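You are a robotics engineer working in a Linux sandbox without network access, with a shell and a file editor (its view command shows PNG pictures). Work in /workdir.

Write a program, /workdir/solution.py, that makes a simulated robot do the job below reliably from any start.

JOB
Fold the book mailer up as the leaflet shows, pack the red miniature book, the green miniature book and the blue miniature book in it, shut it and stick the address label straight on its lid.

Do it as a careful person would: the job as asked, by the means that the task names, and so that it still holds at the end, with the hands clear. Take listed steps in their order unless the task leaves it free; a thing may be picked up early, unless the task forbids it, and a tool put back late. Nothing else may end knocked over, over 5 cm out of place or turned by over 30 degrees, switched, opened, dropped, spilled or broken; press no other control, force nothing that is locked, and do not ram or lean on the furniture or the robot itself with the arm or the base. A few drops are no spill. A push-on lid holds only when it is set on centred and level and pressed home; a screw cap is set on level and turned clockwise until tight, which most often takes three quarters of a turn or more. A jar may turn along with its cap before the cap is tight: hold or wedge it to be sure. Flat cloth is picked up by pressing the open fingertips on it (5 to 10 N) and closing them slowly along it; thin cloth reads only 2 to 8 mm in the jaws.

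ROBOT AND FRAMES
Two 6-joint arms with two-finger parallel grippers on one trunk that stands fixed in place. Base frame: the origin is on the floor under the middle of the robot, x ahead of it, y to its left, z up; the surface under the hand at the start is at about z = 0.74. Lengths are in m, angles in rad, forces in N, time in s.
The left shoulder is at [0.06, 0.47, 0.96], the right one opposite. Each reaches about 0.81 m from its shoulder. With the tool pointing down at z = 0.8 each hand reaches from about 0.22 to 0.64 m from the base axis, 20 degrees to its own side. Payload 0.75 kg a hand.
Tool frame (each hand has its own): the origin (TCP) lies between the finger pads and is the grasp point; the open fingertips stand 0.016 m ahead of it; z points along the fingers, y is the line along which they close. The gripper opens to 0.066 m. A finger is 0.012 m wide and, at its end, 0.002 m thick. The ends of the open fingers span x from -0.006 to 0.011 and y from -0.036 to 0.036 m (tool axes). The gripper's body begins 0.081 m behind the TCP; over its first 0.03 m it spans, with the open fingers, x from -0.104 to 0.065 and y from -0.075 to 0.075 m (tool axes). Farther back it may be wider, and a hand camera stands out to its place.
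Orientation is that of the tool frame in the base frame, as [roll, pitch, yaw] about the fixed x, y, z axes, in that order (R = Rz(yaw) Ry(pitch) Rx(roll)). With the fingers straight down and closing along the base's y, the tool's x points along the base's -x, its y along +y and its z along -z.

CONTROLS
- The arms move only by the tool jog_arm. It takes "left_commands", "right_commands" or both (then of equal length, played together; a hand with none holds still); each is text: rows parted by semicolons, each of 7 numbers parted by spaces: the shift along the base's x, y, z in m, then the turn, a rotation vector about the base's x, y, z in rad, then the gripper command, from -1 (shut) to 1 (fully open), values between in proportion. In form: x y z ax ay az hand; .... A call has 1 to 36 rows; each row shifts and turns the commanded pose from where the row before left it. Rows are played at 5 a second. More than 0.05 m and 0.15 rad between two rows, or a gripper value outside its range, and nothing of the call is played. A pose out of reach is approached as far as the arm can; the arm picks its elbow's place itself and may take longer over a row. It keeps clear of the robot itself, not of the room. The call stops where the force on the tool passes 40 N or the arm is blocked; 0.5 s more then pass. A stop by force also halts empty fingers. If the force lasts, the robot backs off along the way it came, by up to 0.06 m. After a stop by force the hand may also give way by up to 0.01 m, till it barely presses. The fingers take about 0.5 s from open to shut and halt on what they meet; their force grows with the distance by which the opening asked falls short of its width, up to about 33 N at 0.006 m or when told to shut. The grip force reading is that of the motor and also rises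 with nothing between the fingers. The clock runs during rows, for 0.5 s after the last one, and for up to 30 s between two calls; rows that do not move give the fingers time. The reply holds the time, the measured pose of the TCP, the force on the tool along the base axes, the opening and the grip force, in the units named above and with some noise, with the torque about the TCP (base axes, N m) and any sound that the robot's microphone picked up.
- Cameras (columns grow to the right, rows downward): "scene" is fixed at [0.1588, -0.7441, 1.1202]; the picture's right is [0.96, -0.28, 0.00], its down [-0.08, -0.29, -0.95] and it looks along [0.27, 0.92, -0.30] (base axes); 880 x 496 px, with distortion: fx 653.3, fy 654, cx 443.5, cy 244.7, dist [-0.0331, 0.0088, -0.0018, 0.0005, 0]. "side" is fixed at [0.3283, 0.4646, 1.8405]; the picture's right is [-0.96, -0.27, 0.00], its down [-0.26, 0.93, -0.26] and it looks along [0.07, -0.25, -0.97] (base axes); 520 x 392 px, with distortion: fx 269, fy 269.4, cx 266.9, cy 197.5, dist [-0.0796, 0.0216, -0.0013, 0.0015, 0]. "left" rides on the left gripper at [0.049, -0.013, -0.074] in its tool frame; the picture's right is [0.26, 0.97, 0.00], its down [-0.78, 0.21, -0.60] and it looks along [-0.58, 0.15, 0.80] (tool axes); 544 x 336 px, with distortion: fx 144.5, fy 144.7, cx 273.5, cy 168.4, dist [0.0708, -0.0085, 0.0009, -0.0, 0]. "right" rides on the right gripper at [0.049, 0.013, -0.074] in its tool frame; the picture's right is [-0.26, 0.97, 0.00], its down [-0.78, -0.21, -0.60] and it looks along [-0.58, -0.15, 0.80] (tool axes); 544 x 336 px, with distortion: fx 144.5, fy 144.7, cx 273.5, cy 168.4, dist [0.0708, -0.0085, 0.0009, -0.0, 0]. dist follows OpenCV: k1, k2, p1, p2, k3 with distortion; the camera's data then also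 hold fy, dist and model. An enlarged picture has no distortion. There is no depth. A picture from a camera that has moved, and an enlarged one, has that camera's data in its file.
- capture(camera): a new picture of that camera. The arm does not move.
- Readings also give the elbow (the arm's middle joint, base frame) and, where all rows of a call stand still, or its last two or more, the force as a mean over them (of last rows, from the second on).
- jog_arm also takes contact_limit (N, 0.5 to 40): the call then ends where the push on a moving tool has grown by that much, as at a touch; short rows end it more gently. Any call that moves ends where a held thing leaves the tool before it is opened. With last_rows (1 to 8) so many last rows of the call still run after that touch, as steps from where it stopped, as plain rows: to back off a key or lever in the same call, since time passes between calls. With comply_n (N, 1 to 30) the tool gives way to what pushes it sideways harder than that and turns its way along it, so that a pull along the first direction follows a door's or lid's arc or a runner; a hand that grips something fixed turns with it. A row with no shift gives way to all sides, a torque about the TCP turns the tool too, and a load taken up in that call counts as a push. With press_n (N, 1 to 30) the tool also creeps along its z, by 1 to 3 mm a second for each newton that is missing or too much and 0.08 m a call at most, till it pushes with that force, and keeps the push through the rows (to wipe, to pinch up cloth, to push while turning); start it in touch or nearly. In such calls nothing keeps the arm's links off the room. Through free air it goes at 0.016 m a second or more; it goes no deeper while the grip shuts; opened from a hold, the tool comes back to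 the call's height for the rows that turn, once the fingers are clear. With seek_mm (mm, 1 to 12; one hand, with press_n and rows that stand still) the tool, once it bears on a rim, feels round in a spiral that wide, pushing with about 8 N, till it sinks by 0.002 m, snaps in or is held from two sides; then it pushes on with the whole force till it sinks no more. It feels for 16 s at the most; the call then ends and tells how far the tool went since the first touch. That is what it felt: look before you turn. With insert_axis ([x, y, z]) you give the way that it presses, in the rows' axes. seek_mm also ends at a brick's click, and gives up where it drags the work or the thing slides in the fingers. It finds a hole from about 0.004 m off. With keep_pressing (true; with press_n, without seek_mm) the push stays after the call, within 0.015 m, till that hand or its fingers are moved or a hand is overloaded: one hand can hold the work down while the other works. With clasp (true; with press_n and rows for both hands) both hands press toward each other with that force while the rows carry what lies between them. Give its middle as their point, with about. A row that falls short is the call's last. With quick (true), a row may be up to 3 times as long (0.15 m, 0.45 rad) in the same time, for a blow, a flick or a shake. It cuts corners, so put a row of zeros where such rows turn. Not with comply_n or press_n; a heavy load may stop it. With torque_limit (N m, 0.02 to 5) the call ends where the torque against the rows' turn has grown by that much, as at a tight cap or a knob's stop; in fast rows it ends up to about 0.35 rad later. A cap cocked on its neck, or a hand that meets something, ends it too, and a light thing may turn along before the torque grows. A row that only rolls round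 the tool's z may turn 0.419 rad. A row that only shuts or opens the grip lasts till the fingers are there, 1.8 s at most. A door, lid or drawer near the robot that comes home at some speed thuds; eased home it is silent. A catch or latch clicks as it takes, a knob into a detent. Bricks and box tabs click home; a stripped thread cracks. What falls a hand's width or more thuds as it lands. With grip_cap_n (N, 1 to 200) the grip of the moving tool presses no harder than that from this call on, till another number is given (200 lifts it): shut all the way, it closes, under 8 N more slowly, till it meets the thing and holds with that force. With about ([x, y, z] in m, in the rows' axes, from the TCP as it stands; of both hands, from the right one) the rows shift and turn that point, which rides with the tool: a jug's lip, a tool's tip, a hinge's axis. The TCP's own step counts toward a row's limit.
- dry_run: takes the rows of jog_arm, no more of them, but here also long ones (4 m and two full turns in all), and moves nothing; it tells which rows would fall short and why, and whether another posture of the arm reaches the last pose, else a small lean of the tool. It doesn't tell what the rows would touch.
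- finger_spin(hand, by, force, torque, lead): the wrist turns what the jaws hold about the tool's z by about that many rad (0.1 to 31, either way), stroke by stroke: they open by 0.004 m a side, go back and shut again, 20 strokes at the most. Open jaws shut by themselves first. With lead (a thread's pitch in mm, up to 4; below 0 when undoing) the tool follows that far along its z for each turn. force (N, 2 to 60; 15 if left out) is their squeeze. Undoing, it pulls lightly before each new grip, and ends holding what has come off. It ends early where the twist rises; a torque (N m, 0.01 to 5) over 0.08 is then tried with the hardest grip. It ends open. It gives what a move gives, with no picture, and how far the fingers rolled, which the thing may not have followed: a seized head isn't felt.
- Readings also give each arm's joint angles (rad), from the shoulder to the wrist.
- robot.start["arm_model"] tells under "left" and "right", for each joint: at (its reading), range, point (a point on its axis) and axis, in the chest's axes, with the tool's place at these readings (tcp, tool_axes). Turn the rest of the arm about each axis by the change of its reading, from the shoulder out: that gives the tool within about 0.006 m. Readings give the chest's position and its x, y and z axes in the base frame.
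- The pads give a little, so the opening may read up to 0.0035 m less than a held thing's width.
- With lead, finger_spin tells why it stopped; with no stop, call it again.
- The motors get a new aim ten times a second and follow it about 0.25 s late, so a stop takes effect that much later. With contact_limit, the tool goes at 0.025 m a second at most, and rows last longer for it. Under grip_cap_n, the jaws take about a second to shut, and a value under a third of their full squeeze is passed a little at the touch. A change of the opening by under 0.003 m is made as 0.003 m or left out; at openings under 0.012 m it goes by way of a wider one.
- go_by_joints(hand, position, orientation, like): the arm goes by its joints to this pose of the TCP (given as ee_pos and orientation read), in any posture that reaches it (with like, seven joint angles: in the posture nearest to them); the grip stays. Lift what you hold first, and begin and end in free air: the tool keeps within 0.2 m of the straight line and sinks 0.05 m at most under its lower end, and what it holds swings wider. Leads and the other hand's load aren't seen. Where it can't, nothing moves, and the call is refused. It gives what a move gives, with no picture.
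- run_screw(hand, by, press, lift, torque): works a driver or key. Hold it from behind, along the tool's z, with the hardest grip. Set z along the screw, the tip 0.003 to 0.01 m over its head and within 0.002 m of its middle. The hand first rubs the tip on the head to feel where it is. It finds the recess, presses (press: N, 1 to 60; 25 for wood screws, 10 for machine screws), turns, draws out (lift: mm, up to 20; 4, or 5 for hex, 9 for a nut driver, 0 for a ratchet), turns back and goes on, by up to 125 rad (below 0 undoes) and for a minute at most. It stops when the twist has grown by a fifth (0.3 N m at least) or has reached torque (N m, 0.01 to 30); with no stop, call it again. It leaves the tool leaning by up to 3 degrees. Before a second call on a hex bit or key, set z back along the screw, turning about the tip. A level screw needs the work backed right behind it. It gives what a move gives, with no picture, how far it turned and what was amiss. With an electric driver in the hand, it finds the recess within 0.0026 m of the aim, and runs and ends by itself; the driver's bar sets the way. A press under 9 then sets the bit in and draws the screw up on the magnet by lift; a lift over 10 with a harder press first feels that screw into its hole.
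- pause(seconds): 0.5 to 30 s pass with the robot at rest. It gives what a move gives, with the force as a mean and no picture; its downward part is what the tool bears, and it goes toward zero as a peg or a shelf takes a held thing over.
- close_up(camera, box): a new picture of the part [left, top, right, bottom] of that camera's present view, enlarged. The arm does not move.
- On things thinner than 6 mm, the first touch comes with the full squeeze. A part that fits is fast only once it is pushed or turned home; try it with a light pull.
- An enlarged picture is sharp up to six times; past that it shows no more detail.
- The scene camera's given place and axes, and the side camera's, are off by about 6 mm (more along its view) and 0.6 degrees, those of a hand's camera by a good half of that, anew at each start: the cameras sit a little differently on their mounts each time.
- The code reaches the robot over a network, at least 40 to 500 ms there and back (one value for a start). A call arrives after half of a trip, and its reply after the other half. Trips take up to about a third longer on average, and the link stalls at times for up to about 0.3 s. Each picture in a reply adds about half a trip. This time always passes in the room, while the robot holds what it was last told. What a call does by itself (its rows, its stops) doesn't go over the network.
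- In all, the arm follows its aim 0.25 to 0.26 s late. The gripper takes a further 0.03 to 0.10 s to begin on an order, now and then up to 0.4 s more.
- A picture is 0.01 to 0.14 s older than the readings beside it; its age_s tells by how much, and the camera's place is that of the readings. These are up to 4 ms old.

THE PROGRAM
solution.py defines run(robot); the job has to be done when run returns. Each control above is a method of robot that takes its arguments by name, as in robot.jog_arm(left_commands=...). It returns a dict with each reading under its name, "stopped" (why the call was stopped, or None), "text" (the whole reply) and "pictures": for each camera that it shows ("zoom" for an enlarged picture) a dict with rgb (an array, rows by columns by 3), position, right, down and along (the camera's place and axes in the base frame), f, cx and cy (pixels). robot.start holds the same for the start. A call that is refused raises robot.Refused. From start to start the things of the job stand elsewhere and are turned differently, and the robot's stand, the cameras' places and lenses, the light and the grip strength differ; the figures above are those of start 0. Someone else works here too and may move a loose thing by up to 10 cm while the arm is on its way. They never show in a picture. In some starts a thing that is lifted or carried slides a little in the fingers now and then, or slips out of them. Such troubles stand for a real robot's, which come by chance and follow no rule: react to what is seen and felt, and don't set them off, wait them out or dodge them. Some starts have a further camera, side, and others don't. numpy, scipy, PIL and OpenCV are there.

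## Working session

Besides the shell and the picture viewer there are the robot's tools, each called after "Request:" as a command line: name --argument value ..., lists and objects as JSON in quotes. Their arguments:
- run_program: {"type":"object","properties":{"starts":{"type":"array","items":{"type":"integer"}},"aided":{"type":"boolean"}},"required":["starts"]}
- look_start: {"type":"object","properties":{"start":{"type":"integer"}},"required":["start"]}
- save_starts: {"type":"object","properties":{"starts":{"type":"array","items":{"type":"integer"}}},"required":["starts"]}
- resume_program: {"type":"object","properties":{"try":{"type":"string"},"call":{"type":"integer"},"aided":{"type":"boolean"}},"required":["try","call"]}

Start 0 reads:
clock: 0.0
left_ee_pos: [0.3676, 0.4502, 1.019]
left_orientation: [3.138, -0.011, 3.14]
left_wrist_force: [0.8, -0.1, -0.2]
left_moment: [-0.04, 0.02, -0.03]
left_finger_gap: 0.066
left_finger_force: 0.1
left_joint angles: [0.065, -0.15, 0.0, 1.878, -0.002, 1.426, 0.065]
left_elbow: [0.0739, 0.469, 1.2659]
right_ee_pos: [0.2872, 0.0239, 0.9935]
right_orientation: [-3.124, -0.009, -3.138]
right_wrist_force: [-1.7, -2.5, -1.1]
right_moment: [0.09, -0.02, 0.0]
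right_finger_gap: 0.066
right_finger_force: 0.0
right_joint angles: [1.14, 0.785, 0.0, 0.574, 0.0, 1.801, 1.136]
right_elbow: [0.1658, -0.239, 1.1298]
chest position: [-0.0001, 0.0, 0.9601]
chest axes: [[1.0, -0.0004, 0.0], [0.0004, 1.0, 0.0], [0.0, 0.0, 1.0]]
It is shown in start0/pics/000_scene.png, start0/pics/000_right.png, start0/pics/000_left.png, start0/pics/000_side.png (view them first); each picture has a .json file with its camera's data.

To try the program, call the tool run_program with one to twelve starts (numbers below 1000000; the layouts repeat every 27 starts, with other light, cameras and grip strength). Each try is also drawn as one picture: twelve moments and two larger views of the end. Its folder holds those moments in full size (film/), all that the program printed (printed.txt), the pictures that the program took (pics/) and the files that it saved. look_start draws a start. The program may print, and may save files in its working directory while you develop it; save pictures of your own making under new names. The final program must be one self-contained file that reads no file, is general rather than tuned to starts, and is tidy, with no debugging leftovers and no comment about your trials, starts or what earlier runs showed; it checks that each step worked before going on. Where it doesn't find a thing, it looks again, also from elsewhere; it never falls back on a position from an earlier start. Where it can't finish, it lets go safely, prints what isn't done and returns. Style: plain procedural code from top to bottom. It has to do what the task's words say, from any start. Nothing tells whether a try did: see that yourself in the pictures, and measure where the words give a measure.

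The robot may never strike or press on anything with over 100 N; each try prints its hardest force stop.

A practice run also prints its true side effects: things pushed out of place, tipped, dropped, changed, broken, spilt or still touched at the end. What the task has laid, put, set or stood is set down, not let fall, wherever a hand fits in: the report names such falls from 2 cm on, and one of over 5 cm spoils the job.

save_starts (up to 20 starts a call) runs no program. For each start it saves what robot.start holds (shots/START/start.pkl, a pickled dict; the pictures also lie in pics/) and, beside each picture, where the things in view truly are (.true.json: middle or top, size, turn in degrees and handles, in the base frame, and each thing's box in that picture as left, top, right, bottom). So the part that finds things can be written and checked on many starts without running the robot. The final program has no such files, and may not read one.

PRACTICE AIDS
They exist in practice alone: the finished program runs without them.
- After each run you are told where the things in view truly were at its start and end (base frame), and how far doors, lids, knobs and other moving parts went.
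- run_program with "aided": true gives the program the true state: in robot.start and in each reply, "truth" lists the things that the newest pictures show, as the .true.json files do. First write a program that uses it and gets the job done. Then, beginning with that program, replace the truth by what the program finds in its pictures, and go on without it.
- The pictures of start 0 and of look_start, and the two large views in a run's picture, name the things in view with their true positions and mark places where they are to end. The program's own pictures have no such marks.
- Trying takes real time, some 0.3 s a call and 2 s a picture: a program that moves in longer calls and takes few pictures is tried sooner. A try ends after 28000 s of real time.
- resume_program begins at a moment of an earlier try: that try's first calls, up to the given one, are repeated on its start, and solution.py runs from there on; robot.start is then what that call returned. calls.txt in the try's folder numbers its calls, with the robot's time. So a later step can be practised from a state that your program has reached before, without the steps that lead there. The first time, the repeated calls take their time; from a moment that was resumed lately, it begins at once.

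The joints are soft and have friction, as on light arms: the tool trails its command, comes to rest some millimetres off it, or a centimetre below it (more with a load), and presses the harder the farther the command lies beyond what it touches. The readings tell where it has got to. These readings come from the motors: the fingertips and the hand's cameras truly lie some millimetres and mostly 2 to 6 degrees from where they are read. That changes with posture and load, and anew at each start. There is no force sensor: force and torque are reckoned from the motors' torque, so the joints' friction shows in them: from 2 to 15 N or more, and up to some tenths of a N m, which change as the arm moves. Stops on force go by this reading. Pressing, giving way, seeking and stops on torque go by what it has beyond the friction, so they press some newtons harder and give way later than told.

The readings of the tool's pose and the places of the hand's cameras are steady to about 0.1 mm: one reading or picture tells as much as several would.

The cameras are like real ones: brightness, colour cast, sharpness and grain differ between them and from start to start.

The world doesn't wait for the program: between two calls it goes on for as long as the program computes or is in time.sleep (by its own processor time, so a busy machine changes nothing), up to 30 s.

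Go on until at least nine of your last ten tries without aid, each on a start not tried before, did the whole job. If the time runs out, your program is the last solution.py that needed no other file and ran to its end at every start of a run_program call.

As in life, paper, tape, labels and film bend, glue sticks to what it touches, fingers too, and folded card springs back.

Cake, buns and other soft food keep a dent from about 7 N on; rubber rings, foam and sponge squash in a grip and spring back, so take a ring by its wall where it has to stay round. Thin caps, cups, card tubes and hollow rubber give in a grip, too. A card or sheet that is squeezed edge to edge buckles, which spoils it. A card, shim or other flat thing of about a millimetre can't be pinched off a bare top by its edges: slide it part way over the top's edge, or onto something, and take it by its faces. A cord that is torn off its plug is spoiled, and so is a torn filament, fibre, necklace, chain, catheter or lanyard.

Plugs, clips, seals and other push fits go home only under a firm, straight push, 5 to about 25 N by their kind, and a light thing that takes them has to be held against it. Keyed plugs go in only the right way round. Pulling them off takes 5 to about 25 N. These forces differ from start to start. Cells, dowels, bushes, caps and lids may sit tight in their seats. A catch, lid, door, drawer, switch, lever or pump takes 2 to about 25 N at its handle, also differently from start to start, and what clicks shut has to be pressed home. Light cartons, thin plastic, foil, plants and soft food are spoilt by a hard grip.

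```bash
cd /workdir; ls -laR . | head -50; cat start0/pics/*.json; nproc; free -g; python3 -c "import sys; print(sys.version)"; pip list 2>/dev/null
```

```text
.:
total 16
drwxr-xr-x  4 agent agent 4096 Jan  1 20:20 .
drwxr-xr-x 22 root  root  4096 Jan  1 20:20 ..
drwxr-xr-x  2 agent agent 4096 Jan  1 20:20 pics
drwxr-xr-x  3 agent agent 4096 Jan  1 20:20 start0

./pics:
total 8
drwxr-xr-x 2 agent agent 4096 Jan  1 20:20 .
drwxr-xr-x 4 agent agent 4096 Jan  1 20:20 ..

./start0:
total 12
drwxr-xr-x 3 agent agent 4096 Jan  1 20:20 .
drwxr-xr-x 4 agent agent 4096 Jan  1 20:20 ..
drwxr-xr-x 2 agent agent 4096 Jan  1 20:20 pics

./start0/pics:
total 1416
drwxr-xr-x 2 agent agent   4096 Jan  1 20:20 .
drwxr-xr-x 3 agent agent   4096 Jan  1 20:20 ..
-rw-r--r-- 1 agent agent    273 Jan  1  1970 000_left.json
-rw-r--r-- 1 agent agent 232695 Jan  1  1970 000_left.png
-rw-r--r-- 1 agent agent    275 Jan  1  1970 000_right.json
-rw-r--r-- 1 agent agent 301433 Jan  1  1970 000_right.png
-rw-r--r-- 1 agent agent    276 Jan  1  1970 000_scene.json
-rw-r--r-- 1 agent agent 610591 Jan  1  1970 000_scene.png
-rw-r--r-- 1 agent agent    276 Jan  1  1970 000_side.json
-rw-r--r-- 1 agent agent 272484 Jan  1  1970 000_side.png
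{"position": [0.3186, 0.4366, 1.0934], "right": [-0.2564, 0.9666, 0.0039], "down": [0.7816, 0.205, 0.5891], "along": [0.5686, 0.1541, -0.8081], "f": 144.5, "cx": 273.5, "cy": 168.4, "fy": 144.7, "dist": [0.0708, -0.0085, 0.0009, -0.0, 0], "model": "radial", "age_s": 0.083}{"position": [0.2387, 0.0383, 1.0674], "right": [0.2518, 0.9676, -0.0194], "down": [0.7806, -0.1912, 0.5951], "along": [0.5721, -0.165, -0.8034], "f": 144.5, "cx": 273.5, "cy": 168.4, "fy": 144.7, "dist": [0.0708, -0.0085, 0.0009, -0.0, 0], "model": "radial", "age_s": 0.101}{"position": [0.1588, -0.7441, 1.1202], "right": [0.9594, -0.282, 0.0], "down": [-0.0844, -0.2872, -0.9542], "along": [0.269, 0.9154, -0.2993], "f": 653.3, "cx": 443.5, "cy": 244.7, "fy": 654.0, "dist": [-0.0331, 0.0088, -0.0018, 0.0005, 0], "model": "radial", "age_s": 0.096}{"position": [0.3283, 0.4646, 1.8405], "right": [-0.962, -0.273, 0.0], "down": [-0.2638, 0.9296, -0.2573], "along": [0.0702, -0.2475, -0.9663], "f": 269.0, "cx": 266.9, "cy": 197.5, "fy": 269.4, "dist": [-0.0796, 0.0216, -0.0013, 0.0015, 0], "model": "radial", "age_s": 0.089}2
               total        used        free      shared  buff/cache   available
Mem:               3           0           3           0           0           3
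Swap:              0           0           0
3.13.15 (main, Aug  5 2026, 12:25:43) [GCC 15.3.0]
```

View /workdir/start0/pics/000_scene.png

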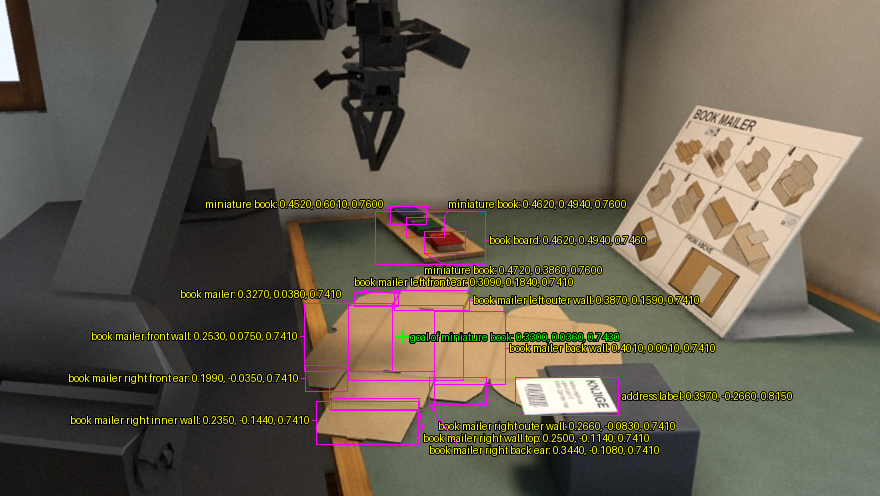

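View /workdir/start0/pics/000_right.png

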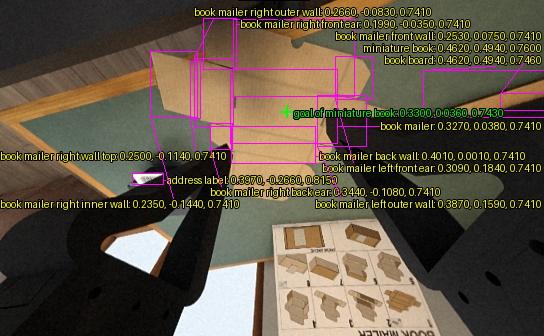

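View /workdir/start0/pics/000_left.png

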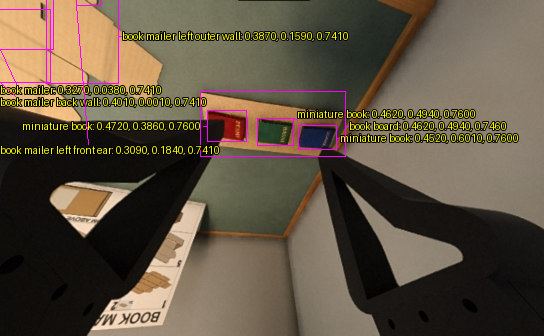

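View /workdir/start0/pics/000_side.png

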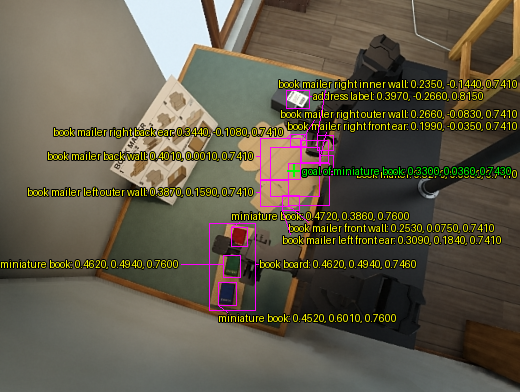

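Request:
save_starts --starts '[0,1,2,3,4,5,6,7,8,9,10,11,12,13,14,15,16,17,18,19]'

```text
shots/0: start.pkl, pics/000_scene.true.json, pics/000_right.true.json, pics/000_left.true.json, pics/000_side.true.json
shots/1: start.pkl, pics/000_scene.true.json, pics/000_right.true.json, pics/000_left.true.json, pics/000_side.true.json
shots/2: start.pkl, pics/000_scene.true.json, pics/000_right.true.json, pics/000_left.true.json, pics/000_side.true.json
shots/3: start.pkl, pics/000_scene.true.json, pics/000_right.true.json, pics/000_left.true.json, pics/000_side.true.json
shots/4: start.pkl, pics/000_scene.true.json, pics/000_right.true.json, pics/000_left.true.json, pics/000_side.true.json
shots/5: start.pkl, pics/000_scene.true.json, pics/000_right.true.json, pics/000_left.true.json, pics/000_side.true.json
shots/6: start.pkl, pics/000_scene.true.json, pics/000_right.true.json, pics/000_left.true.json, pics/000_side.true.json
shots/7: start.pkl, pics/000_scene.true.json, pics/000_right.true.json, pics/000_left.true.json, pics/000_side.true.json
shots/8: start.pkl, pics/000_scene.true.json, pics/000_right.true.json, pics/000_left.true.json, pics/000_side.true.json
shots/9: start.pkl, pics/000_scene.true.json, pics/000_right.true.json, pics/000_left.true.json, pics/000_side.true.json
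shots/10: start.pkl, pics/000_scene.true.json, pics/000_right.true.json, pics/000_left.true.json, pics/000_side.true.json
shots/11: start.pkl, pics/000_scene.true.json, pics/000_right.true.json, pics/000_left.true.json, pics/000_side.true.json
shots/12: start.pkl, pics/000_scene.true.json, pics/000_right.true.json, pics/000_left.true.json, pics/000_side.true.json
shots/13: start.pkl, pics/000_scene.true.json, pics/000_right.true.json, pics/000_left.true.json, pics/000_side.true.json
shots/14: start.pkl, pics/000_scene.true.json, pics/000_right.true.json, pics/000_left.true.json, pics/000_side.true.json
shots/15: start.pkl, pics/000_scene.true.json, pics/000_right.true.json, pics/000_left.true.json, pics/000_side.true.json
shots/16: start.pkl, pics/000_scene.true.json, pics/000_right.true.json, pics/000_left.true.json, pics/000_side.true.json
shots/17: start.pkl, pics/000_scene.true.json, pics/000_right.true.json, pics/000_left.true.json, pics/000_side.true.json
shots/18: start.pkl, pics/000_scene.true.json, pics/000_right.true.json, pics/000_left.true.json, pics/000_side.true.json
shots/19: start.pkl, pics/000_scene.true.json, pics/000_right.true.json, pics/000_left.true.json, pics/000_side.true.json
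```

Request:
save_starts --starts '[20,21,22,23,24,25,26]'

```text
shots/20: start.pkl, pics/000_scene.true.json, pics/000_right.true.json, pics/000_left.true.json, pics/000_side.true.json
shots/21: start.pkl, pics/000_scene.true.json, pics/000_right.true.json, pics/000_left.true.json, pics/000_side.true.json
shots/22: start.pkl, pics/000_scene.true.json, pics/000_right.true.json, pics/000_left.true.json, pics/000_side.true.json
shots/23: start.pkl, pics/000_scene.true.json, pics/000_right.true.json, pics/000_left.true.json, pics/000_side.true.json
shots/24: start.pkl, pics/000_scene.true.json, pics/000_right.true.json, pics/000_left.true.json, pics/000_side.true.json
shots/25: start.pkl, pics/000_scene.true.json, pics/000_right.true.json, pics/000_left.true.json, pics/000_side.true.json
shots/26: start.pkl, pics/000_scene.true.json, pics/000_right.true.json, pics/000_left.true.json, pics/000_side.true.json
```

```bash
cd /workdir; ls shots/0 shots/0/pics; cat shots/0/pics/000_side.true.json; echo; python3 -c "
import pickle
d=pickle.load(open('shots/0/start.pkl','rb'))
for k,v in d.items():
    if k=='pictures':
        for c,p in v.items(): print(c,{a:(b if a!='rgb' else b.shape) for a,b in p.items()})
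    else: print(k,repr(v))
"; python3 -c "import cv2, scipy, numpy; print(cv2.__version__, scipy.__version__, numpy.__version__)"; python3 -c "import matplotlib"; python3 -c "import mujoco"
```

```text
shots/0:
pics
start.pkl

shots/0/pics:
000_left.json
000_left.png
000_left.true.json
000_right.json
000_right.png
000_right.true.json
000_scene.json
000_scene.png
000_scene.true.json
000_side.json
000_side.png
000_side.true.json
{"time_s": 0.0, "things": [{"name": "book mailer", "centre": [0.327, 0.038, 0.741], "size": [0.206, 0.103, 0.003], "yaw": -117.0, "tilt": 0, "foot_top_z": [0.74, 0.743], "box": [270, 147, 319, 196]}, {"name": "miniature book", "centre": [0.472, 0.386, 0.76], "size": [0.054, 0.078, 0.016], "yaw": 3.0, "tilt": 0, "foot_top_z": [0.752, 0.768], "box": [231, 227, 247, 246]}, {"name": "book mailer inside", "top": [0.33, 0.036, 0.743], "size": [0.162, 0.076], "yaw": -117.0}, {"name": "miniature book", "centre": [0.462, 0.494, 0.76], "size": [0.054, 0.078, 0.016], "yaw": 6.0, "tilt": 0, "foot_top_z": [0.752, 0.768], "box": [223, 255, 240, 277]}, {"name": "miniature book", "centre": [0.452, 0.601, 0.76], "size": [0.054, 0.078, 0.016], "yaw": 9.0, "tilt": 0, "foot_top_z": [0.752, 0.768], "box": [218, 282, 236, 305]}, {"name": "address label", "centre": [0.397, -0.266, 0.815], "size": [0.06, 0.08, 0.0], "yaw": -104.0, "tilt": 0, "foot_top_z": [0.814, 0.816], "box": [286, 90, 309, 108]}, {"name": "book mailer front wall", "centre": [0.253, 0.075, 0.741], "moves": "turns", "axis": [0.45, 0.89, 0.0], "pivot": [0.281, 0.061, 0.741], "now": 0.0, "shut_open": [90.0, 0.0], "box": [288, 163, 329, 205]}, {"name": "book mailer right front ear", "centre": [0.199, -0.035, 0.741], "handles": [[0.195, -0.052, 0.741]], "moves": "turns", "axis": [-0.89, 0.45, 0.0], "pivot":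 [0.207, -0.014, 0.741], "now": -0.0, "shut_open": [90.0, 0.0], "box": [320, 155, 333, 171]}, {"name": "book mailer right outer wall", "centre": [0.266, -0.083, 0.741], "moves": "turns", "axis": [-0.89, 0.45, 0.0], "pivot": [0.28, -0.054, 0.741], "now": -0.0, "shut_open": [90.0, 0.0], "box": [301, 140, 328, 162]}, {"name": "book mailer back wall", "centre": [0.401, 0.001, 0.741], "moves": "turns", "axis": [-0.45, -0.89, 0.0], "pivot": [0.373, 0.015, 0.741], "now": -0.0, "shut_open": [90.0, 0.0], "box": [260, 138, 300, 179]}, {"name": "book mailer right wall top", "centre": [0.25, -0.114, 0.741], "moves": "turns", "axis": [-0.89, 0.45, 0.0], "pivot": [0.252, -0.11, 0.741], "now": -0.0, "shut_open": [90.0, 0.0]}, {"name": "book board", "centre": [0.462, 0.494, 0.746], "size": [0.12, 0.32, 0.012], "yaw": 6.0, "tilt": 0, "foot_top_z": [0.74, 0.752], "box": [209, 223, 255, 310]}, {"name": "book mailer right back ear", "centre": [0.344, -0.108, 0.741], "handles": [[0.334, -0.121, 0.741]], "moves": "turns", "axis": [-0.89, 0.45, 0.0], "pivot": [0.357, -0.089, 0.741], "now": 0.0, "shut_open": [90.0, 0.0], "box": [290, 134, 306, 146]}, {"name": "book mailer left front ear", "centre": [0.309, 0.184, 0.741], "handles": [[0.32, 0.198, 0.741]], "moves": "turns", "axis": [0.89, -0.45, 0.0], "pivot": [0.297, 0.165, 0.741], "now": -0.0, "shut_open": [90.0, 0.0], "box": [282, 195, 299, 210]}, {"name": "book mailer left outer wall", "centre": [0.387, 0.159, 0.741], "moves": "turns", "axis": [0.89, -0.45, 0.0], "pivot": [0.373, 0.13, 0.741], "now": -0.0, "shut_open": [90.0, 0.0], "box": [260, 180, 288, 206]}, {"name": "book mailer right inner wall", "centre": [0.235, -0.144, 0.741], "handles": [[0.225, -0.165, 0.741]], "moves": "turns", "axis": [-0.89, 0.45, 0.0], "pivot": [0.249, -0.117,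 0.741], "now": -0.0, "shut_open": [90.0, 0.0], "box": [317, 135, 333, 150]}]}
stopped None
text 'clock: 0.0\nleft_ee_pos: [0.3676, 0.4502, 1.019]\nleft_orientation: [3.138, -0.011, 3.14]\nleft_wrist_force: [0.8, -0.1, -0.2]\nleft_moment: [-0.04, 0.02, -0.03]\nleft_finger_gap: 0.066\nleft_finger_force: 0.1\nleft_joint angles: [0.065, -0.15, 0.0, 1.878, -0.002, 1.426, 0.065]\nleft_elbow: [0.0739, 0.469, 1.2659]\nright_ee_pos: [0.2872, 0.0239, 0.9935]\nright_orientation: [-3.124, -0.009, -3.138]\nright_wrist_force: [-1.7, -2.5, -1.1]\nright_moment: [0.09, -0.02, 0.0]\nright_finger_gap: 0.066\nright_finger_force: 0.0\nright_joint angles: [1.14, 0.785, 0.0, 0.574, 0.0, 1.801, 1.136]\nright_elbow: [0.1658, -0.239, 1.1298]\nchest position: [-0.0001, 0.0, 0.9601]\nchest axes: [[1.0, -0.0004, 0.0], [0.0004, 1.0, 0.0], [0.0, 0.0, 1.0]]'
clock 0.0
left_ee_pos [0.3676, 0.4502, 1.019]
left_orientation [3.138, -0.011, 3.14]
left_wrist_force [0.8, -0.1, -0.2]
left_moment [-0.04, 0.02, -0.03]
left_finger_gap 0.066
left_finger_force 0.1
left_joint angles [0.065, -0.15, 0.0, 1.878, -0.002, 1.426, 0.065]
left_elbow [0.0739, 0.469, 1.2659]
right_ee_pos [0.2872, 0.0239, 0.9935]
right_orientation [-3.124, -0.009, -3.138]
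right_wrist_force [-1.7, -2.5, -1.1]
right_moment [0.09, -0.02, 0.0]
right_finger_gap 0.066
right_finger_force 0.0
right_joint angles [1.14, 0.785, 0.0, 0.574, 0.0, 1.801, 1.136]
right_elbow [0.1658, -0.239, 1.1298]
chest position [-0.0001, 0.0, 0.9601]
chest axes [[1.0, -0.0004, 0.0], [0.0004, 1.0, 0.0], [0.0, 0.0, 1.0]]
scene {'position': array([ 0.1588, -0.7441,  1.1202]), 'right': array([ 0.9594, -0.282 ,  0.    ]), 'down': array([-0.0844, -0.2872, -0.9542]), 'along': array([ 0.269 ,  0.9154, -0.2993]), 'f': 653.3, 'cx': 443.5, 'cy': 244.7, 'fy': 654.0, 'dist': array([-0.0331,  0.0088, -0.0018,  0.0005,  0.    ]), 'model': 'radial', 'age_s': 0.096, 'rgb': (496, 880, 3)}
right {'position': array([0.2387, 0.0383, 1.0674]), 'right': array([ 0.2518,  0.9676, -0.0194]), 'down': array([ 0.7806, -0.1912,  0.5951]), 'along': array([ 0.5721, -0.165 , -0.8034]), 'f': 144.5, 'cx': 273.5, 'cy': 168.4, 'fy': 144.7, 'dist': array([ 0.0708, -0.0085,  0.0009, -0.    ,  0.    ]), 'model': 'radial', 'age_s': 0.101, 'rgb': (336, 544, 3)}
left {'position': array([0.3186, 0.4366, 1.0934]), 'right': array([-0.2564,  0.9666,  0.0039]), 'down': array([0.7816, 0.205 , 0.5891]), 'along': array([ 0.5686,  0.1541, -0.8081]), 'f': 144.5, 'cx': 273.5, 'cy': 168.4, 'fy': 144.7, 'dist': array([ 0.0708, -0.0085,  0.0009, -0.    ,  0.    ]), 'model': 'radial', 'age_s': 0.083, 'rgb': (336, 544, 3)}
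side {'position': array([0.3283, 0.4646, 1.8405]), 'right': array([-0.962, -0.273,  0.   ]), 'down': array([-0.2638,  0.9296, -0.2573]), 'along': array([ 0.0702, -0.2475, -0.9663]), 'f': 269.0, 'cx': 266.9, 'cy': 197.5, 'fy': 269.4, 'dist': array([-0.0796,  0.0216, -0.0013,  0.0015,  0.    ]), 'model': 'radial', 'age_s': 0.089, 'rgb': (392, 520, 3)}
arm_model {'left': {'at': [0.06528, -0.15045, 0.0, 1.87763, -0.00192, 1.42646, 0.06388], 'range': [[-3.05433, 3.05433], [-1.81514, 1.22173], [0.0, 0.0], [0.03491, 3.10669], [-3.05433, 3.05433], [-1.8326, 2.19911], [-3.05433, 3.05433]], 'point': [[0.06, 0.47, -0.048], [0.06, 0.47, 0.0], [0.06, 0.47, 0.0], [0.0739, 0.4691, 0.3055], [0.271, 0.4562, 0.2744], [0.3696, 0.4498, 0.2588], [0.3684, 0.45, 0.154]], 'axis': [[0.0, 0.0, -1.0], [0.0652, 0.9979, 0.0], [0.0, 0.0, 0.0], [0.0652, 0.9979, 0.0], [-0.9857, 0.0644, 0.1559], [0.0655, 0.9978, 0.0019], [0.012, -0.0026, 0.9999]], 'slides': [False, False, False, False, False, False, False], 'tcp': [0.3673, 0.4503, 0.059], 'tool_axes': [[-0.9999, 0.0008, 0.0112], [0.0008, 1.0, 0.0026], [-0.0112, 0.0026, -0.9999]]}, 'right': {'at': [1.14022, 0.78487, 0.0, 0.57421, 0.00087, 1.80135, 1.13638], 'range': [[-3.05433, 3.05433], [-1.81514, 1.22173], [0.0, 0.0], [0.03491, 3.10669], [-3.05433, 3.05433], [-1.8326, 2.19911], [-3.05433, 3.05433]], 'point': [[0.06, -0.47, -0.0481], [0.06, -0.47, 0.0], [0.06, -0.47, 0.0], [0.1661, -0.239, 0.1702], [0.2477, -0.0614, 0.2122], [0.2885, 0.0275, 0.2332], [0.2876, 0.0257, 0.1285]], 'axis': [[0.0, 0.0, 1.0], [-0.9087, 0.4174, 0.0], [0.0, 0.0, 0.0], [-0.9087, 0.4174, 0.0], [0.4081, 0.8884, 0.2101], [-0.9088, 0.4173, 0.0008], [-0.0087, -0.0169, -0.9998]], 'slides': [False, False, False, False, False, False, False], 'tcp': [0.2869, 0.0241, 0.0335], 'tool_axes':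 [[-1.0, -0.0031, 0.0079], [-0.0032, 0.9999, -0.0169], [-0.0079, -0.0169, -0.9998]]}}
4.12.0 1.16.1 2.3.5Traceback (most recent call last):
  File "<string>", line 1, in <module>
    import matplotlib
ModuleNotFoundError: No module named 'matplotlib'
```

View /workdir/shots/0/pics/000_scene.png

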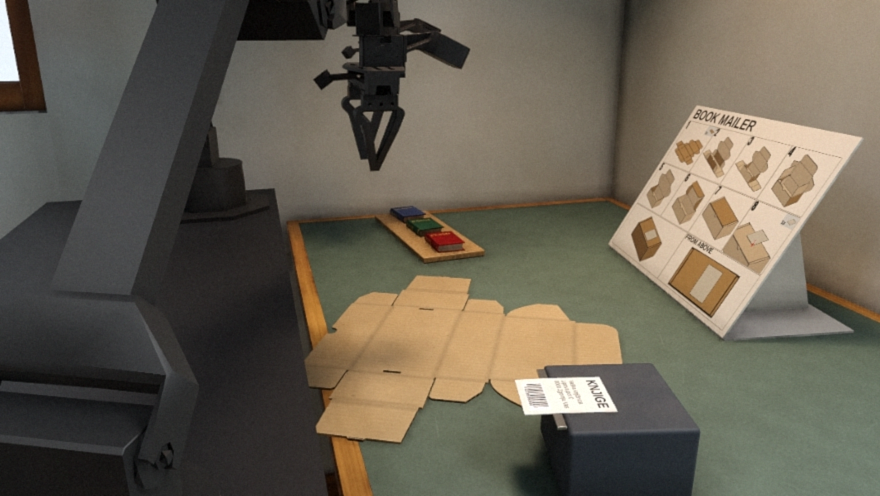

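```bash
cd /workdir; mkdir -p tmp; cat > tmp/mont.py <<'E'
import cv2, numpy as np, json, glob, pickle
ims=[]
for s in range(27):
    im=cv2.imread(f'shots/{s}/pics/000_scene.png')
    im=cv2.resize(im,(586,330),interpolation=cv2.INTER_AREA)
    cv2.putText(im,str(s),(5,25),0,0.9,(0,255,255),2)
    ims.append(im)
for k in range(3):
    m=np.vstack([np.hstack(ims[k*9+r*3:k*9+r*3+3]) for r in range(3)])
    cv2.imwrite(f'tmp/m{k}.png',m)
for s in range(27):
    th={}
    for f in glob.glob(f'shots/{s}/pics/*.true.json'):
        for t in json.load(open(f))['things']:
            th[(t['name'],tuple(t.get('centre',t.get('top'))))]=t
    d=pickle.load(open(f'shots/{s}/start.pkl','rb'))
    print(s,list(d['pictures']),d['left_ee_pos'],d['right_ee_pos'],d['chest position'], d['pictures']['scene']['position'])
    for k,t in sorted(th.items()):
        if 'moves' not in t: print('    ',t['name'],t.get('centre',t.get('top')),t.get('size'),t.get('yaw'))
E
python3 tmp/mont.py
```

```text
0 ['scene', 'right', 'left', 'side'] [0.3676, 0.4502, 1.019] [0.2872, 0.0239, 0.9935] [-0.0001, 0.0, 0.9601] [ 0.1588 -0.7441  1.1202]
     address label [0.397, -0.266, 0.815] [0.06, 0.08, 0.0] -104.0
     book board [0.462, 0.494, 0.746] [0.12, 0.32, 0.012] 6.0
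     book mailer [0.327, 0.038, 0.741] [0.206, 0.103, 0.003] -117.0
     book mailer inside [0.33, 0.036, 0.743] [0.162, 0.076] -117.0
     miniature book [0.452, 0.601, 0.76] [0.054, 0.078, 0.016] 9.0
     miniature book [0.462, 0.494, 0.76] [0.054, 0.078, 0.016] 6.0
     miniature book [0.472, 0.386, 0.76] [0.054, 0.078, 0.016] 3.0
1 ['scene', 'right', 'left', 'side'] [0.3464, 0.4646, 1.0746] [0.287, 0.0167, 0.9729] [0.0001, -0.0001, 0.96] [ 0.0594 -0.7447  1.2709]
     address label [0.336, -0.321, 0.815] [0.06, 0.08, 0.0] -54.0
     book mailer [0.299, 0.062, 0.741] [0.206, 0.103, 0.003] -113.0
     book mailer inside [0.302, 0.06, 0.743] [0.162, 0.076] -113.0
     miniature book [0.384, 0.587, 0.76] [0.054, 0.078, 0.016] -166.0
     miniature book [0.415, 0.484, 0.76] [0.054, 0.078, 0.016] -163.0
     miniature book [0.446, 0.38, 0.76] [0.054, 0.078, 0.016] -160.0
2 ['scene', 'right', 'left', 'side'] [0.4348, 0.3856, 0.9923] [0.2877, -0.002, 0.9485] [-0.0, -0.0, 0.96] [ 0.3612 -0.8204  1.3104]
     address label [0.358, -0.295, 0.815] [0.06, 0.08, 0.0] -88.0
     book mailer [0.378, 0.107, 0.741] [0.206, 0.103, 0.003] -117.0
     book mailer inside [0.382, 0.105, 0.743] [0.162, 0.076] -117.0
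     miniature book [0.508, 0.493, 0.76] [0.054, 0.078, 0.016] -131.0
     miniature book [0.594, 0.427, 0.76] [0.054, 0.078, 0.016] -128.0
     miniature book [0.679, 0.361, 0.76] [0.054, 0.078, 0.016] -125.0
3 ['scene', 'right', 'left', 'side'] [0.4037, 0.3821, 1.0442] [0.2885, -0.0096, 1.0373] [0.0001, -0.0, 0.9601] [ 0.1249 -0.7959  1.2638]
     address label [0.35, -0.328, 0.815] [0.06, 0.08, 0.0] -105.0
     book board [0.406, 0.436, 0.746] [0.12, 0.32, 0.012] -167.0
     book mailer [0.316, 0.017, 0.741] [0.206, 0.103, 0.003] -103.0
     book mailer inside [0.32, 0.016, 0.743] [0.162, 0.076] -103.0
     miniature book [0.381, 0.541, 0.76] [0.054, 0.078, 0.016] -170.0
     miniature book [0.406, 0.436, 0.76] [0.054, 0.078, 0.016] -167.0
     miniature book [0.43, 0.331, 0.76] [0.054, 0.078, 0.016] -164.0
4 ['scene', 'right', 'left', 'side'] [0.3535, 0.2219, 1.077] [0.3486, -0.0516, 1.023] [-0.0001, -0.0, 0.9602] [ 0.0513 -0.7504  1.2252]
     address label [0.383, -0.333, 0.815] [0.06, 0.08, 0.0] -123.0
     book mailer [0.381, -0.025, 0.741] [0.206, 0.103, 0.003] -89.0
     book mailer inside [0.385, -0.025, 0.743] [0.162, 0.076] -89.0
     miniature book [0.544, 0.475, 0.76] [0.054, 0.078, 0.016] -153.0
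     miniature book [0.597, 0.381, 0.76] [0.054, 0.078, 0.016] -150.0
     miniature book [0.651, 0.287, 0.76] [0.054, 0.078, 0.016] -147.0
5 ['scene', 'right', 'left', 'side'] [0.3682, 0.4719, 0.9737] [0.2871, -0.008, 0.9486] [-0.0, 0.0, 0.9599] [ 0.0177 -0.7614  1.2056]
     address label [0.324, -0.312, 0.815] [0.06, 0.08, 0.0] -63.0
     book board [0.432, 0.426, 0.746] [0.12, 0.32, 0.012] 94.0
     book mailer [0.307, 0.048, 0.741] [0.206, 0.103, 0.003] -121.0
     book mailer inside [0.311, 0.046, 0.743] [0.162, 0.076] -121.0
     miniature book [0.324, 0.42, 0.76] [0.054, 0.078, 0.016] 97.0
     miniature book [0.432, 0.426, 0.76] [0.054, 0.078, 0.016] 94.0
     miniature book [0.54, 0.433, 0.76] [0.054, 0.078, 0.016] 91.0
6 ['scene', 'right', 'left', 'side'] [0.363, 0.4663, 1.0013] [0.2878, 0.0125, 0.9885] [0.0, 0.0002, 0.9602] [ 0.0952 -0.7811  1.1795]
     address label [0.261, -0.261, 0.815] [0.06, 0.08, 0.0] -61.0
     book board [0.368, 0.546, 0.746] [0.12, 0.32, 0.012] -84.0
     book mailer [0.322, 0.104, 0.741] [0.206, 0.103, 0.003] -83.0
     book mailer inside [0.326, 0.105, 0.743] [0.162, 0.076] -83.0
     miniature book [0.261, 0.534, 0.76] [0.054, 0.078, 0.016] -87.0
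     miniature book [0.368, 0.546, 0.76] [0.054, 0.078, 0.016] -84.0
     miniature book [0.476, 0.558, 0.76] [0.054, 0.078, 0.016] -81.0
7 ['scene', 'right', 'left', 'side'] [0.44, 0.3472, 1.043] [0.2879, -0.0186, 1.0546] [0.0001, 0.0001, 0.96] [ 0.2353 -0.8291  1.0621]
     address label [0.381, -0.276, 0.815] [0.06, 0.08, 0.0] -99.0
     book board [0.536, 0.417, 0.746] [0.12, 0.32, 0.012] -22.0
     book mailer [0.335, 0.048, 0.741] [0.206, 0.103, 0.003] -74.0
     book mailer inside [0.339, 0.05, 0.743] [0.162, 0.076] -74.0
     miniature book [0.496, 0.317, 0.76] [0.054, 0.078, 0.016] -25.0
     miniature book [0.536, 0.417, 0.76] [0.054, 0.078, 0.016] -22.0
     miniature book [0.576, 0.517, 0.76] [0.054, 0.078, 0.016] -19.0
8 ['scene', 'right', 'left', 'side'] [0.41, 0.3864, 1.0191] [0.2886, -0.0157, 1.0558] [-0.0001, -0.0, 0.9598] [ 0.1522 -0.8577  1.1789]
     address label [0.32, -0.327, 0.815] [0.06, 0.08, 0.0] -110.0
     book board [0.517, 0.427, 0.746] [0.12, 0.32, 0.012] 82.0
     book mailer [0.326, 0.057, 0.741] [0.206, 0.103, 0.003] -127.0
     book mailer inside [0.329, 0.054, 0.743] [0.162, 0.076] -127.0
     miniature book [0.41, 0.442, 0.76] [0.054, 0.078, 0.016] 85.0
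     miniature book [0.517, 0.427, 0.76] [0.054, 0.078, 0.016] 82.0
     miniature book [0.624, 0.411, 0.76] [0.054, 0.078, 0.016] 79.0
9 ['scene', 'right', 'left', 'side'] [0.3836, 0.3937, 1.0395] [0.288, -0.0024, 0.9972] [0.0001, -0.0, 0.9599] [ 0.3119 -0.7328  1.3018]
     address label [0.397, -0.253, 0.815] [0.06, 0.08, 0.0] -104.0
     book mailer [0.35, 0.075, 0.741] [0.206, 0.103, 0.003] -122.0
     book mailer inside [0.353, 0.073, 0.743] [0.162, 0.076] -122.0
     miniature book [0.506, 0.329, 0.76] [0.054, 0.078, 0.016] -40.0
     miniature book [0.571, 0.415, 0.76] [0.054, 0.078, 0.016] -37.0
     miniature book [0.636, 0.501, 0.76] [0.054, 0.078, 0.016] -34.0
10 ['scene', 'right', 'left', 'side'] [0.3754, 0.3574, 1.0307] [0.2882, -0.01, 1.0023] [-0.0, -0.0001, 0.9601] [ 0.3491 -0.884   1.1835]
     address label [0.27, -0.302, 0.815] [0.06, 0.08, 0.0] -80.0
     book board [0.517, 0.38, 0.746] [0.12, 0.32, 0.012] -115.0
     book mailer [0.326, 0.066, 0.741] [0.206, 0.103, 0.003] -85.0
     book mailer inside [0.33, 0.067, 0.743] [0.162, 0.076] -85.0
     miniature book [0.419, 0.426, 0.76] [0.054, 0.078, 0.016] -118.0
     miniature book [0.517, 0.38, 0.76] [0.054, 0.078, 0.016] -115.0
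     miniature book [0.615, 0.335, 0.76] [0.054, 0.078, 0.016] -112.0
11 ['scene', 'right', 'left', 'side'] [0.3243, 0.3756, 0.9893] [0.3482, -0.0519, 1.0056] [0.0001, 0.0, 0.9601] [ 0.1102 -0.7876  1.2359]
     address label [0.378, -0.344, 0.815] [0.06, 0.08, 0.0] -87.0
     book mailer [0.377, 0.075, 0.741] [0.206, 0.103, 0.003] -116.0
     book mailer inside [0.38, 0.073, 0.743] [0.162, 0.076] -116.0
     miniature book [0.529, 0.535, 0.76] [0.054, 0.078, 0.016] 14.0
     miniature book [0.55, 0.429, 0.76] [0.054, 0.078, 0.016] 11.0
     miniature book [0.571, 0.323, 0.76] [0.054, 0.078, 0.016] 8.0
12 ['scene', 'right', 'left', 'side'] [0.362, 0.3785, 1.0197] [0.2874, -0.0029, 0.9486] [0.0002, -0.0002, 0.9601] [ 0.9205 -0.7121  1.2113]
     address label [0.257, -0.362, 0.815] [0.06, 0.08, 0.0] -73.0
     book mailer [0.306, -0.029, 0.741] [0.206, 0.103, 0.003] -104.0
     book mailer inside [0.31, -0.029, 0.743] [0.162, 0.076] -104.0
     miniature book [0.358, 0.368, 0.76] [0.054, 0.078, 0.016] -66.0
     miniature book [0.454, 0.417, 0.76] [0.054, 0.078, 0.016] -63.0
     miniature book [0.549, 0.467, 0.76] [0.054, 0.078, 0.016] -60.0
13 ['scene', 'right', 'left', 'side'] [0.3042, 0.3846, 1.0184] [0.286, 0.0314, 0.9718] [-0.0001, 0.0, 0.9602] [ 0.7851 -0.7457  1.2906]
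     address label [0.304, -0.296, 0.815] [0.06, 0.08, 0.0] -56.0
     book mailer [0.323, 0.078, 0.741] [0.206, 0.103, 0.003] -74.0
     book mailer inside [0.327, 0.079, 0.743] [0.162, 0.076] -74.0
     miniature book [0.411, 0.425, 0.76] [0.054, 0.078, 0.016] 135.0
     miniature book [0.491, 0.497, 0.76] [0.054, 0.078, 0.016] 132.0
     miniature book [0.571, 0.569, 0.76] [0.054, 0.078, 0.016] 129.0
14 ['scene', 'right', 'left', 'side'] [0.377, 0.4655, 1.0083] [0.2862, 0.0321, 0.9481] [-0.0, 0.0, 0.9601] [-0.3186 -0.4331  1.1405]
     address label [0.401, -0.266, 0.815] [0.06, 0.08, 0.0] -87.0
     book board [0.502, 0.469, 0.746] [0.12, 0.32, 0.012] -98.0
     book mailer [0.326, 0.143, 0.741] [0.206, 0.103, 0.003] -125.0
     book mailer inside [0.329, 0.141, 0.743] [0.162, 0.076] -125.0
     miniature book [0.395, 0.483, 0.76] [0.054, 0.078, 0.016] -101.0
     miniature book [0.502, 0.469, 0.76] [0.054, 0.078, 0.016] -98.0
     miniature book [0.609, 0.454, 0.76] [0.054, 0.078, 0.016] -95.0
15 ['scene', 'right', 'left', 'side'] [0.3882, 0.3541, 1.0745] [0.3522, -0.0078, 0.9834] [0.0001, 0.0001, 0.96] [ 0.2334 -0.7667  1.23  ]
     address label [0.358, -0.263, 0.815] [0.06, 0.08, 0.0] -94.0
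     book mailer [0.338, 0.037, 0.741] [0.206, 0.103, 0.003] -91.0
     book mailer inside [0.342, 0.036, 0.743] [0.162, 0.076] -91.0
     miniature book [0.559, 0.555, 0.76] [0.054, 0.078, 0.016] 10.0
     miniature book [0.572, 0.448, 0.76] [0.054, 0.078, 0.016] 7.0
     miniature book [0.586, 0.341, 0.76] [0.054, 0.078, 0.016] 4.0
16 ['scene', 'right', 'left', 'side'] [0.3838, 0.2969, 1.0182] [0.3446, -0.0723, 1.0096] [0.0, 0.0, 0.9599] [ 0.2876 -0.8741  1.2289]
     address label [0.321, -0.351, 0.815] [0.06, 0.08, 0.0] -95.0
     book mailer [0.322, -0.029, 0.741] [0.206, 0.103, 0.003] -100.0
     book mailer inside [0.326, -0.03, 0.743] [0.162, 0.076] -100.0
     miniature book [0.416, 0.382, 0.76] [0.054, 0.078, 0.016] 107.0
     miniature book [0.521, 0.408, 0.76] [0.054, 0.078, 0.016] 104.0
     miniature book [0.626, 0.435, 0.76] [0.054, 0.078, 0.016] 101.0
17 ['scene', 'right', 'left', 'side'] [0.3127, 0.3196, 1.0212] [0.3497, -0.0424, 0.9696] [0.0, 0.0003, 0.96] [ 0.1174 -0.8038  1.2373]
     address label [0.364, -0.325, 0.815] [0.06, 0.08, 0.0] -111.0
     book mailer [0.374, 0.081, 0.741] [0.206, 0.103, 0.003] -115.0
     book mailer inside [0.378, 0.079, 0.743] [0.162, 0.076] -115.0
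     miniature book [0.492, 0.41, 0.76] [0.054, 0.078, 0.016] -76.0
     miniature book [0.595, 0.441, 0.76] [0.054, 0.078, 0.016] -73.0
     miniature book [0.698, 0.473, 0.76] [0.054, 0.078, 0.016] -70.0
18 ['scene', 'right', 'left', 'side'] [0.3934, 0.4413, 1.021] [0.2882, 0.0139, 1.0028] [0.0001, 0.0, 0.9598] [ 0.1492 -0.7686  1.1292]
     address label [0.4, -0.301, 0.815] [0.06, 0.08, 0.0] -83.0
     book board [0.464, 0.469, 0.746] [0.12, 0.32, 0.012] 26.0
     book mailer [0.32, 0.06, 0.741] [0.206, 0.103, 0.003] -105.0
     book mailer inside [0.323, 0.059, 0.743] [0.162, 0.076] -105.0
     miniature book [0.417, 0.566, 0.76] [0.054, 0.078, 0.016] 29.0
     miniature book [0.464, 0.469, 0.76] [0.054, 0.078, 0.016] 26.0
     miniature book [0.51, 0.371, 0.76] [0.054, 0.078, 0.016] 23.0
19 ['scene', 'right', 'left', 'side'] [0.3338, 0.3362, 1.041] [0.2881, -0.0022, 1.0067] [-0.0, 0.0, 0.9602] [ 0.1022 -0.7904  1.2404]
     address label [0.338, -0.321, 0.815] [0.06, 0.08, 0.0] -102.0
     book mailer [0.349, 0.08, 0.741] [0.206, 0.103, 0.003] -112.0
     book mailer inside [0.353, 0.078, 0.743] [0.162, 0.076] -112.0
     miniature book [0.409, 0.383, 0.76] [0.054, 0.078, 0.016] -82.0
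     miniature book [0.515, 0.405, 0.76] [0.054, 0.078, 0.016] -79.0
     miniature book [0.62, 0.426, 0.76] [0.054, 0.078, 0.016] -76.0
20 ['scene', 'right', 'left', 'side'] [0.3596, 0.3991, 1.0273] [0.2875, -0.0138, 1.057] [-0.0001, 0.0001, 0.9599] [ 0.0354 -1.0764  1.3389]
     address label [0.344, -0.285, 0.815] [0.06, 0.08, 0.0] -122.0
     book mailer [0.332, 0.13, 0.741] [0.206, 0.103, 0.003] -74.0
     book mailer inside [0.336, 0.131, 0.743] [0.162, 0.076] -74.0
     miniature book [0.567, 0.337, 0.76] [0.054, 0.078, 0.016] -178.0
     miniature book [0.569, 0.445, 0.76] [0.054, 0.078, 0.016] 179.0
     miniature book [0.571, 0.553, 0.76] [0.054, 0.078, 0.016] 176.0
21 ['scene', 'right', 'left', 'side'] [0.3841, 0.3946, 1.0502] [0.2883, -0.0102, 1.0625] [0.0001, -0.0002, 0.9599] [ 0.1492 -1.2121  1.2613]
     address label [0.379, -0.344, 0.815] [0.06, 0.08, 0.0] -55.0
     book board [0.501, 0.431, 0.746] [0.12, 0.32, 0.012] 128.0
     book mailer [0.383, 0.097, 0.741] [0.206, 0.103, 0.003] -60.0
     book mailer inside [0.386, 0.099, 0.743] [0.162, 0.076] -60.0
     miniature book [0.416, 0.365, 0.76] [0.054, 0.078, 0.016] 131.0
     miniature book [0.501, 0.431, 0.76] [0.054, 0.078, 0.016] 128.0
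     miniature book [0.587, 0.496, 0.76] [0.054, 0.078, 0.016] 125.0
22 ['scene', 'right', 'left', 'side'] [0.3849, 0.3544, 1.007] [0.3509, -0.0323, 0.9845] [-0.0, -0.0001, 0.9602] [ 0.2645 -0.8193  1.2954]
     address label [0.317, -0.316, 0.815] [0.06, 0.08, 0.0] -66.0
     book board [0.49, 0.46, 0.746] [0.12, 0.32, 0.012] 74.0
     book mailer [0.347, 0.042, 0.741] [0.206, 0.103, 0.003] -73.0
     book mailer inside [0.351, 0.044, 0.743] [0.162, 0.076] -73.0
     miniature book [0.386, 0.489, 0.76] [0.054, 0.078, 0.016] 77.0
     miniature book [0.49, 0.46, 0.76] [0.054, 0.078, 0.016] 74.0
     miniature book [0.594, 0.43, 0.76] [0.054, 0.078, 0.016] 71.0
23 ['scene', 'right', 'left', 'side'] [0.3853, 0.3204, 1.0468] [0.2876, 0.0114, 1.0031] [-0.0001, 0.0003, 0.96] [ 0.2059 -0.8123  1.3058]
     address label [0.266, -0.337, 0.815] [0.06, 0.08, 0.0] -81.0
     book mailer [0.298, 0.06, 0.741] [0.206, 0.103, 0.003] -105.0
     book mailer inside [0.302, 0.058, 0.743] [0.162, 0.076] -105.0
     miniature book [0.476, 0.523, 0.76] [0.054, 0.078, 0.016] -170.0
     miniature book [0.5, 0.418, 0.76] [0.054, 0.078, 0.016] -167.0
     miniature book [0.525, 0.313, 0.76] [0.054, 0.078, 0.016] -164.0
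24 ['scene', 'right', 'left', 'side'] [0.3279, 0.3202, 1.0361] [0.287, 0.0083, 0.9485] [0.0, -0.0001, 0.96] [ 0.3356 -0.7966  1.2757]
     address label [0.351, -0.313, 0.815] [0.06, 0.08, 0.0] -109.0
     book mailer [0.313, 0.04, 0.741] [0.206, 0.103, 0.003] -83.0
     book mailer inside [0.317, 0.041, 0.743] [0.162, 0.076] -83.0
     miniature book [0.436, 0.524, 0.76] [0.054, 0.078, 0.016] 5.0
     miniature book [0.439, 0.416, 0.76] [0.054, 0.078, 0.016] 2.0
     miniature book [0.442, 0.308, 0.76] [0.054, 0.078, 0.016] -1.0
25 ['scene', 'right', 'left', 'side'] [0.3925, 0.435, 0.9801] [0.2853, 0.0341, 0.9477] [-0.0, -0.0001, 0.9601] [ 0.2671 -1.1465  1.373 ]
     address label [0.312, -0.28, 0.815] [0.06, 0.08, 0.0] -116.0
     book board [0.484, 0.463, 0.746] [0.12, 0.32, 0.012] -95.0
     book mailer [0.283, 0.057, 0.741] [0.206, 0.103, 0.003] -111.0
     book mailer inside [0.287, 0.055, 0.743] [0.162, 0.076] -111.0
     miniature book [0.376, 0.473, 0.76] [0.054, 0.078, 0.016] -98.0
     miniature book [0.484, 0.463, 0.76] [0.054, 0.078, 0.016] -95.0
     miniature book [0.591, 0.453, 0.76] [0.054, 0.078, 0.016] -92.0
26 ['scene', 'right', 'left', 'side'] [0.3371, 0.3523, 1.0579] [0.288, -0.0181, 1.0693] [-0.0, 0.0, 0.9601] [ 0.0833 -0.7484  1.2896]
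     address label [0.349, -0.331, 0.815] [0.06, 0.08, 0.0] -111.0
     book board [0.442, 0.446, 0.746] [0.12, 0.32, 0.012] -29.0
     book mailer [0.292, 0.034, 0.741] [0.206, 0.103, 0.003] -121.0
     book mailer inside [0.296, 0.032, 0.743] [0.162, 0.076] -121.0
     miniature book [0.391, 0.351, 0.76] [0.054, 0.078, 0.016] -32.0
     miniature book [0.442, 0.446, 0.76] [0.054, 0.078, 0.016] -29.0
     miniature book [0.494, 0.541, 0.76] [0.054, 0.078, 0.016] -26.0
```

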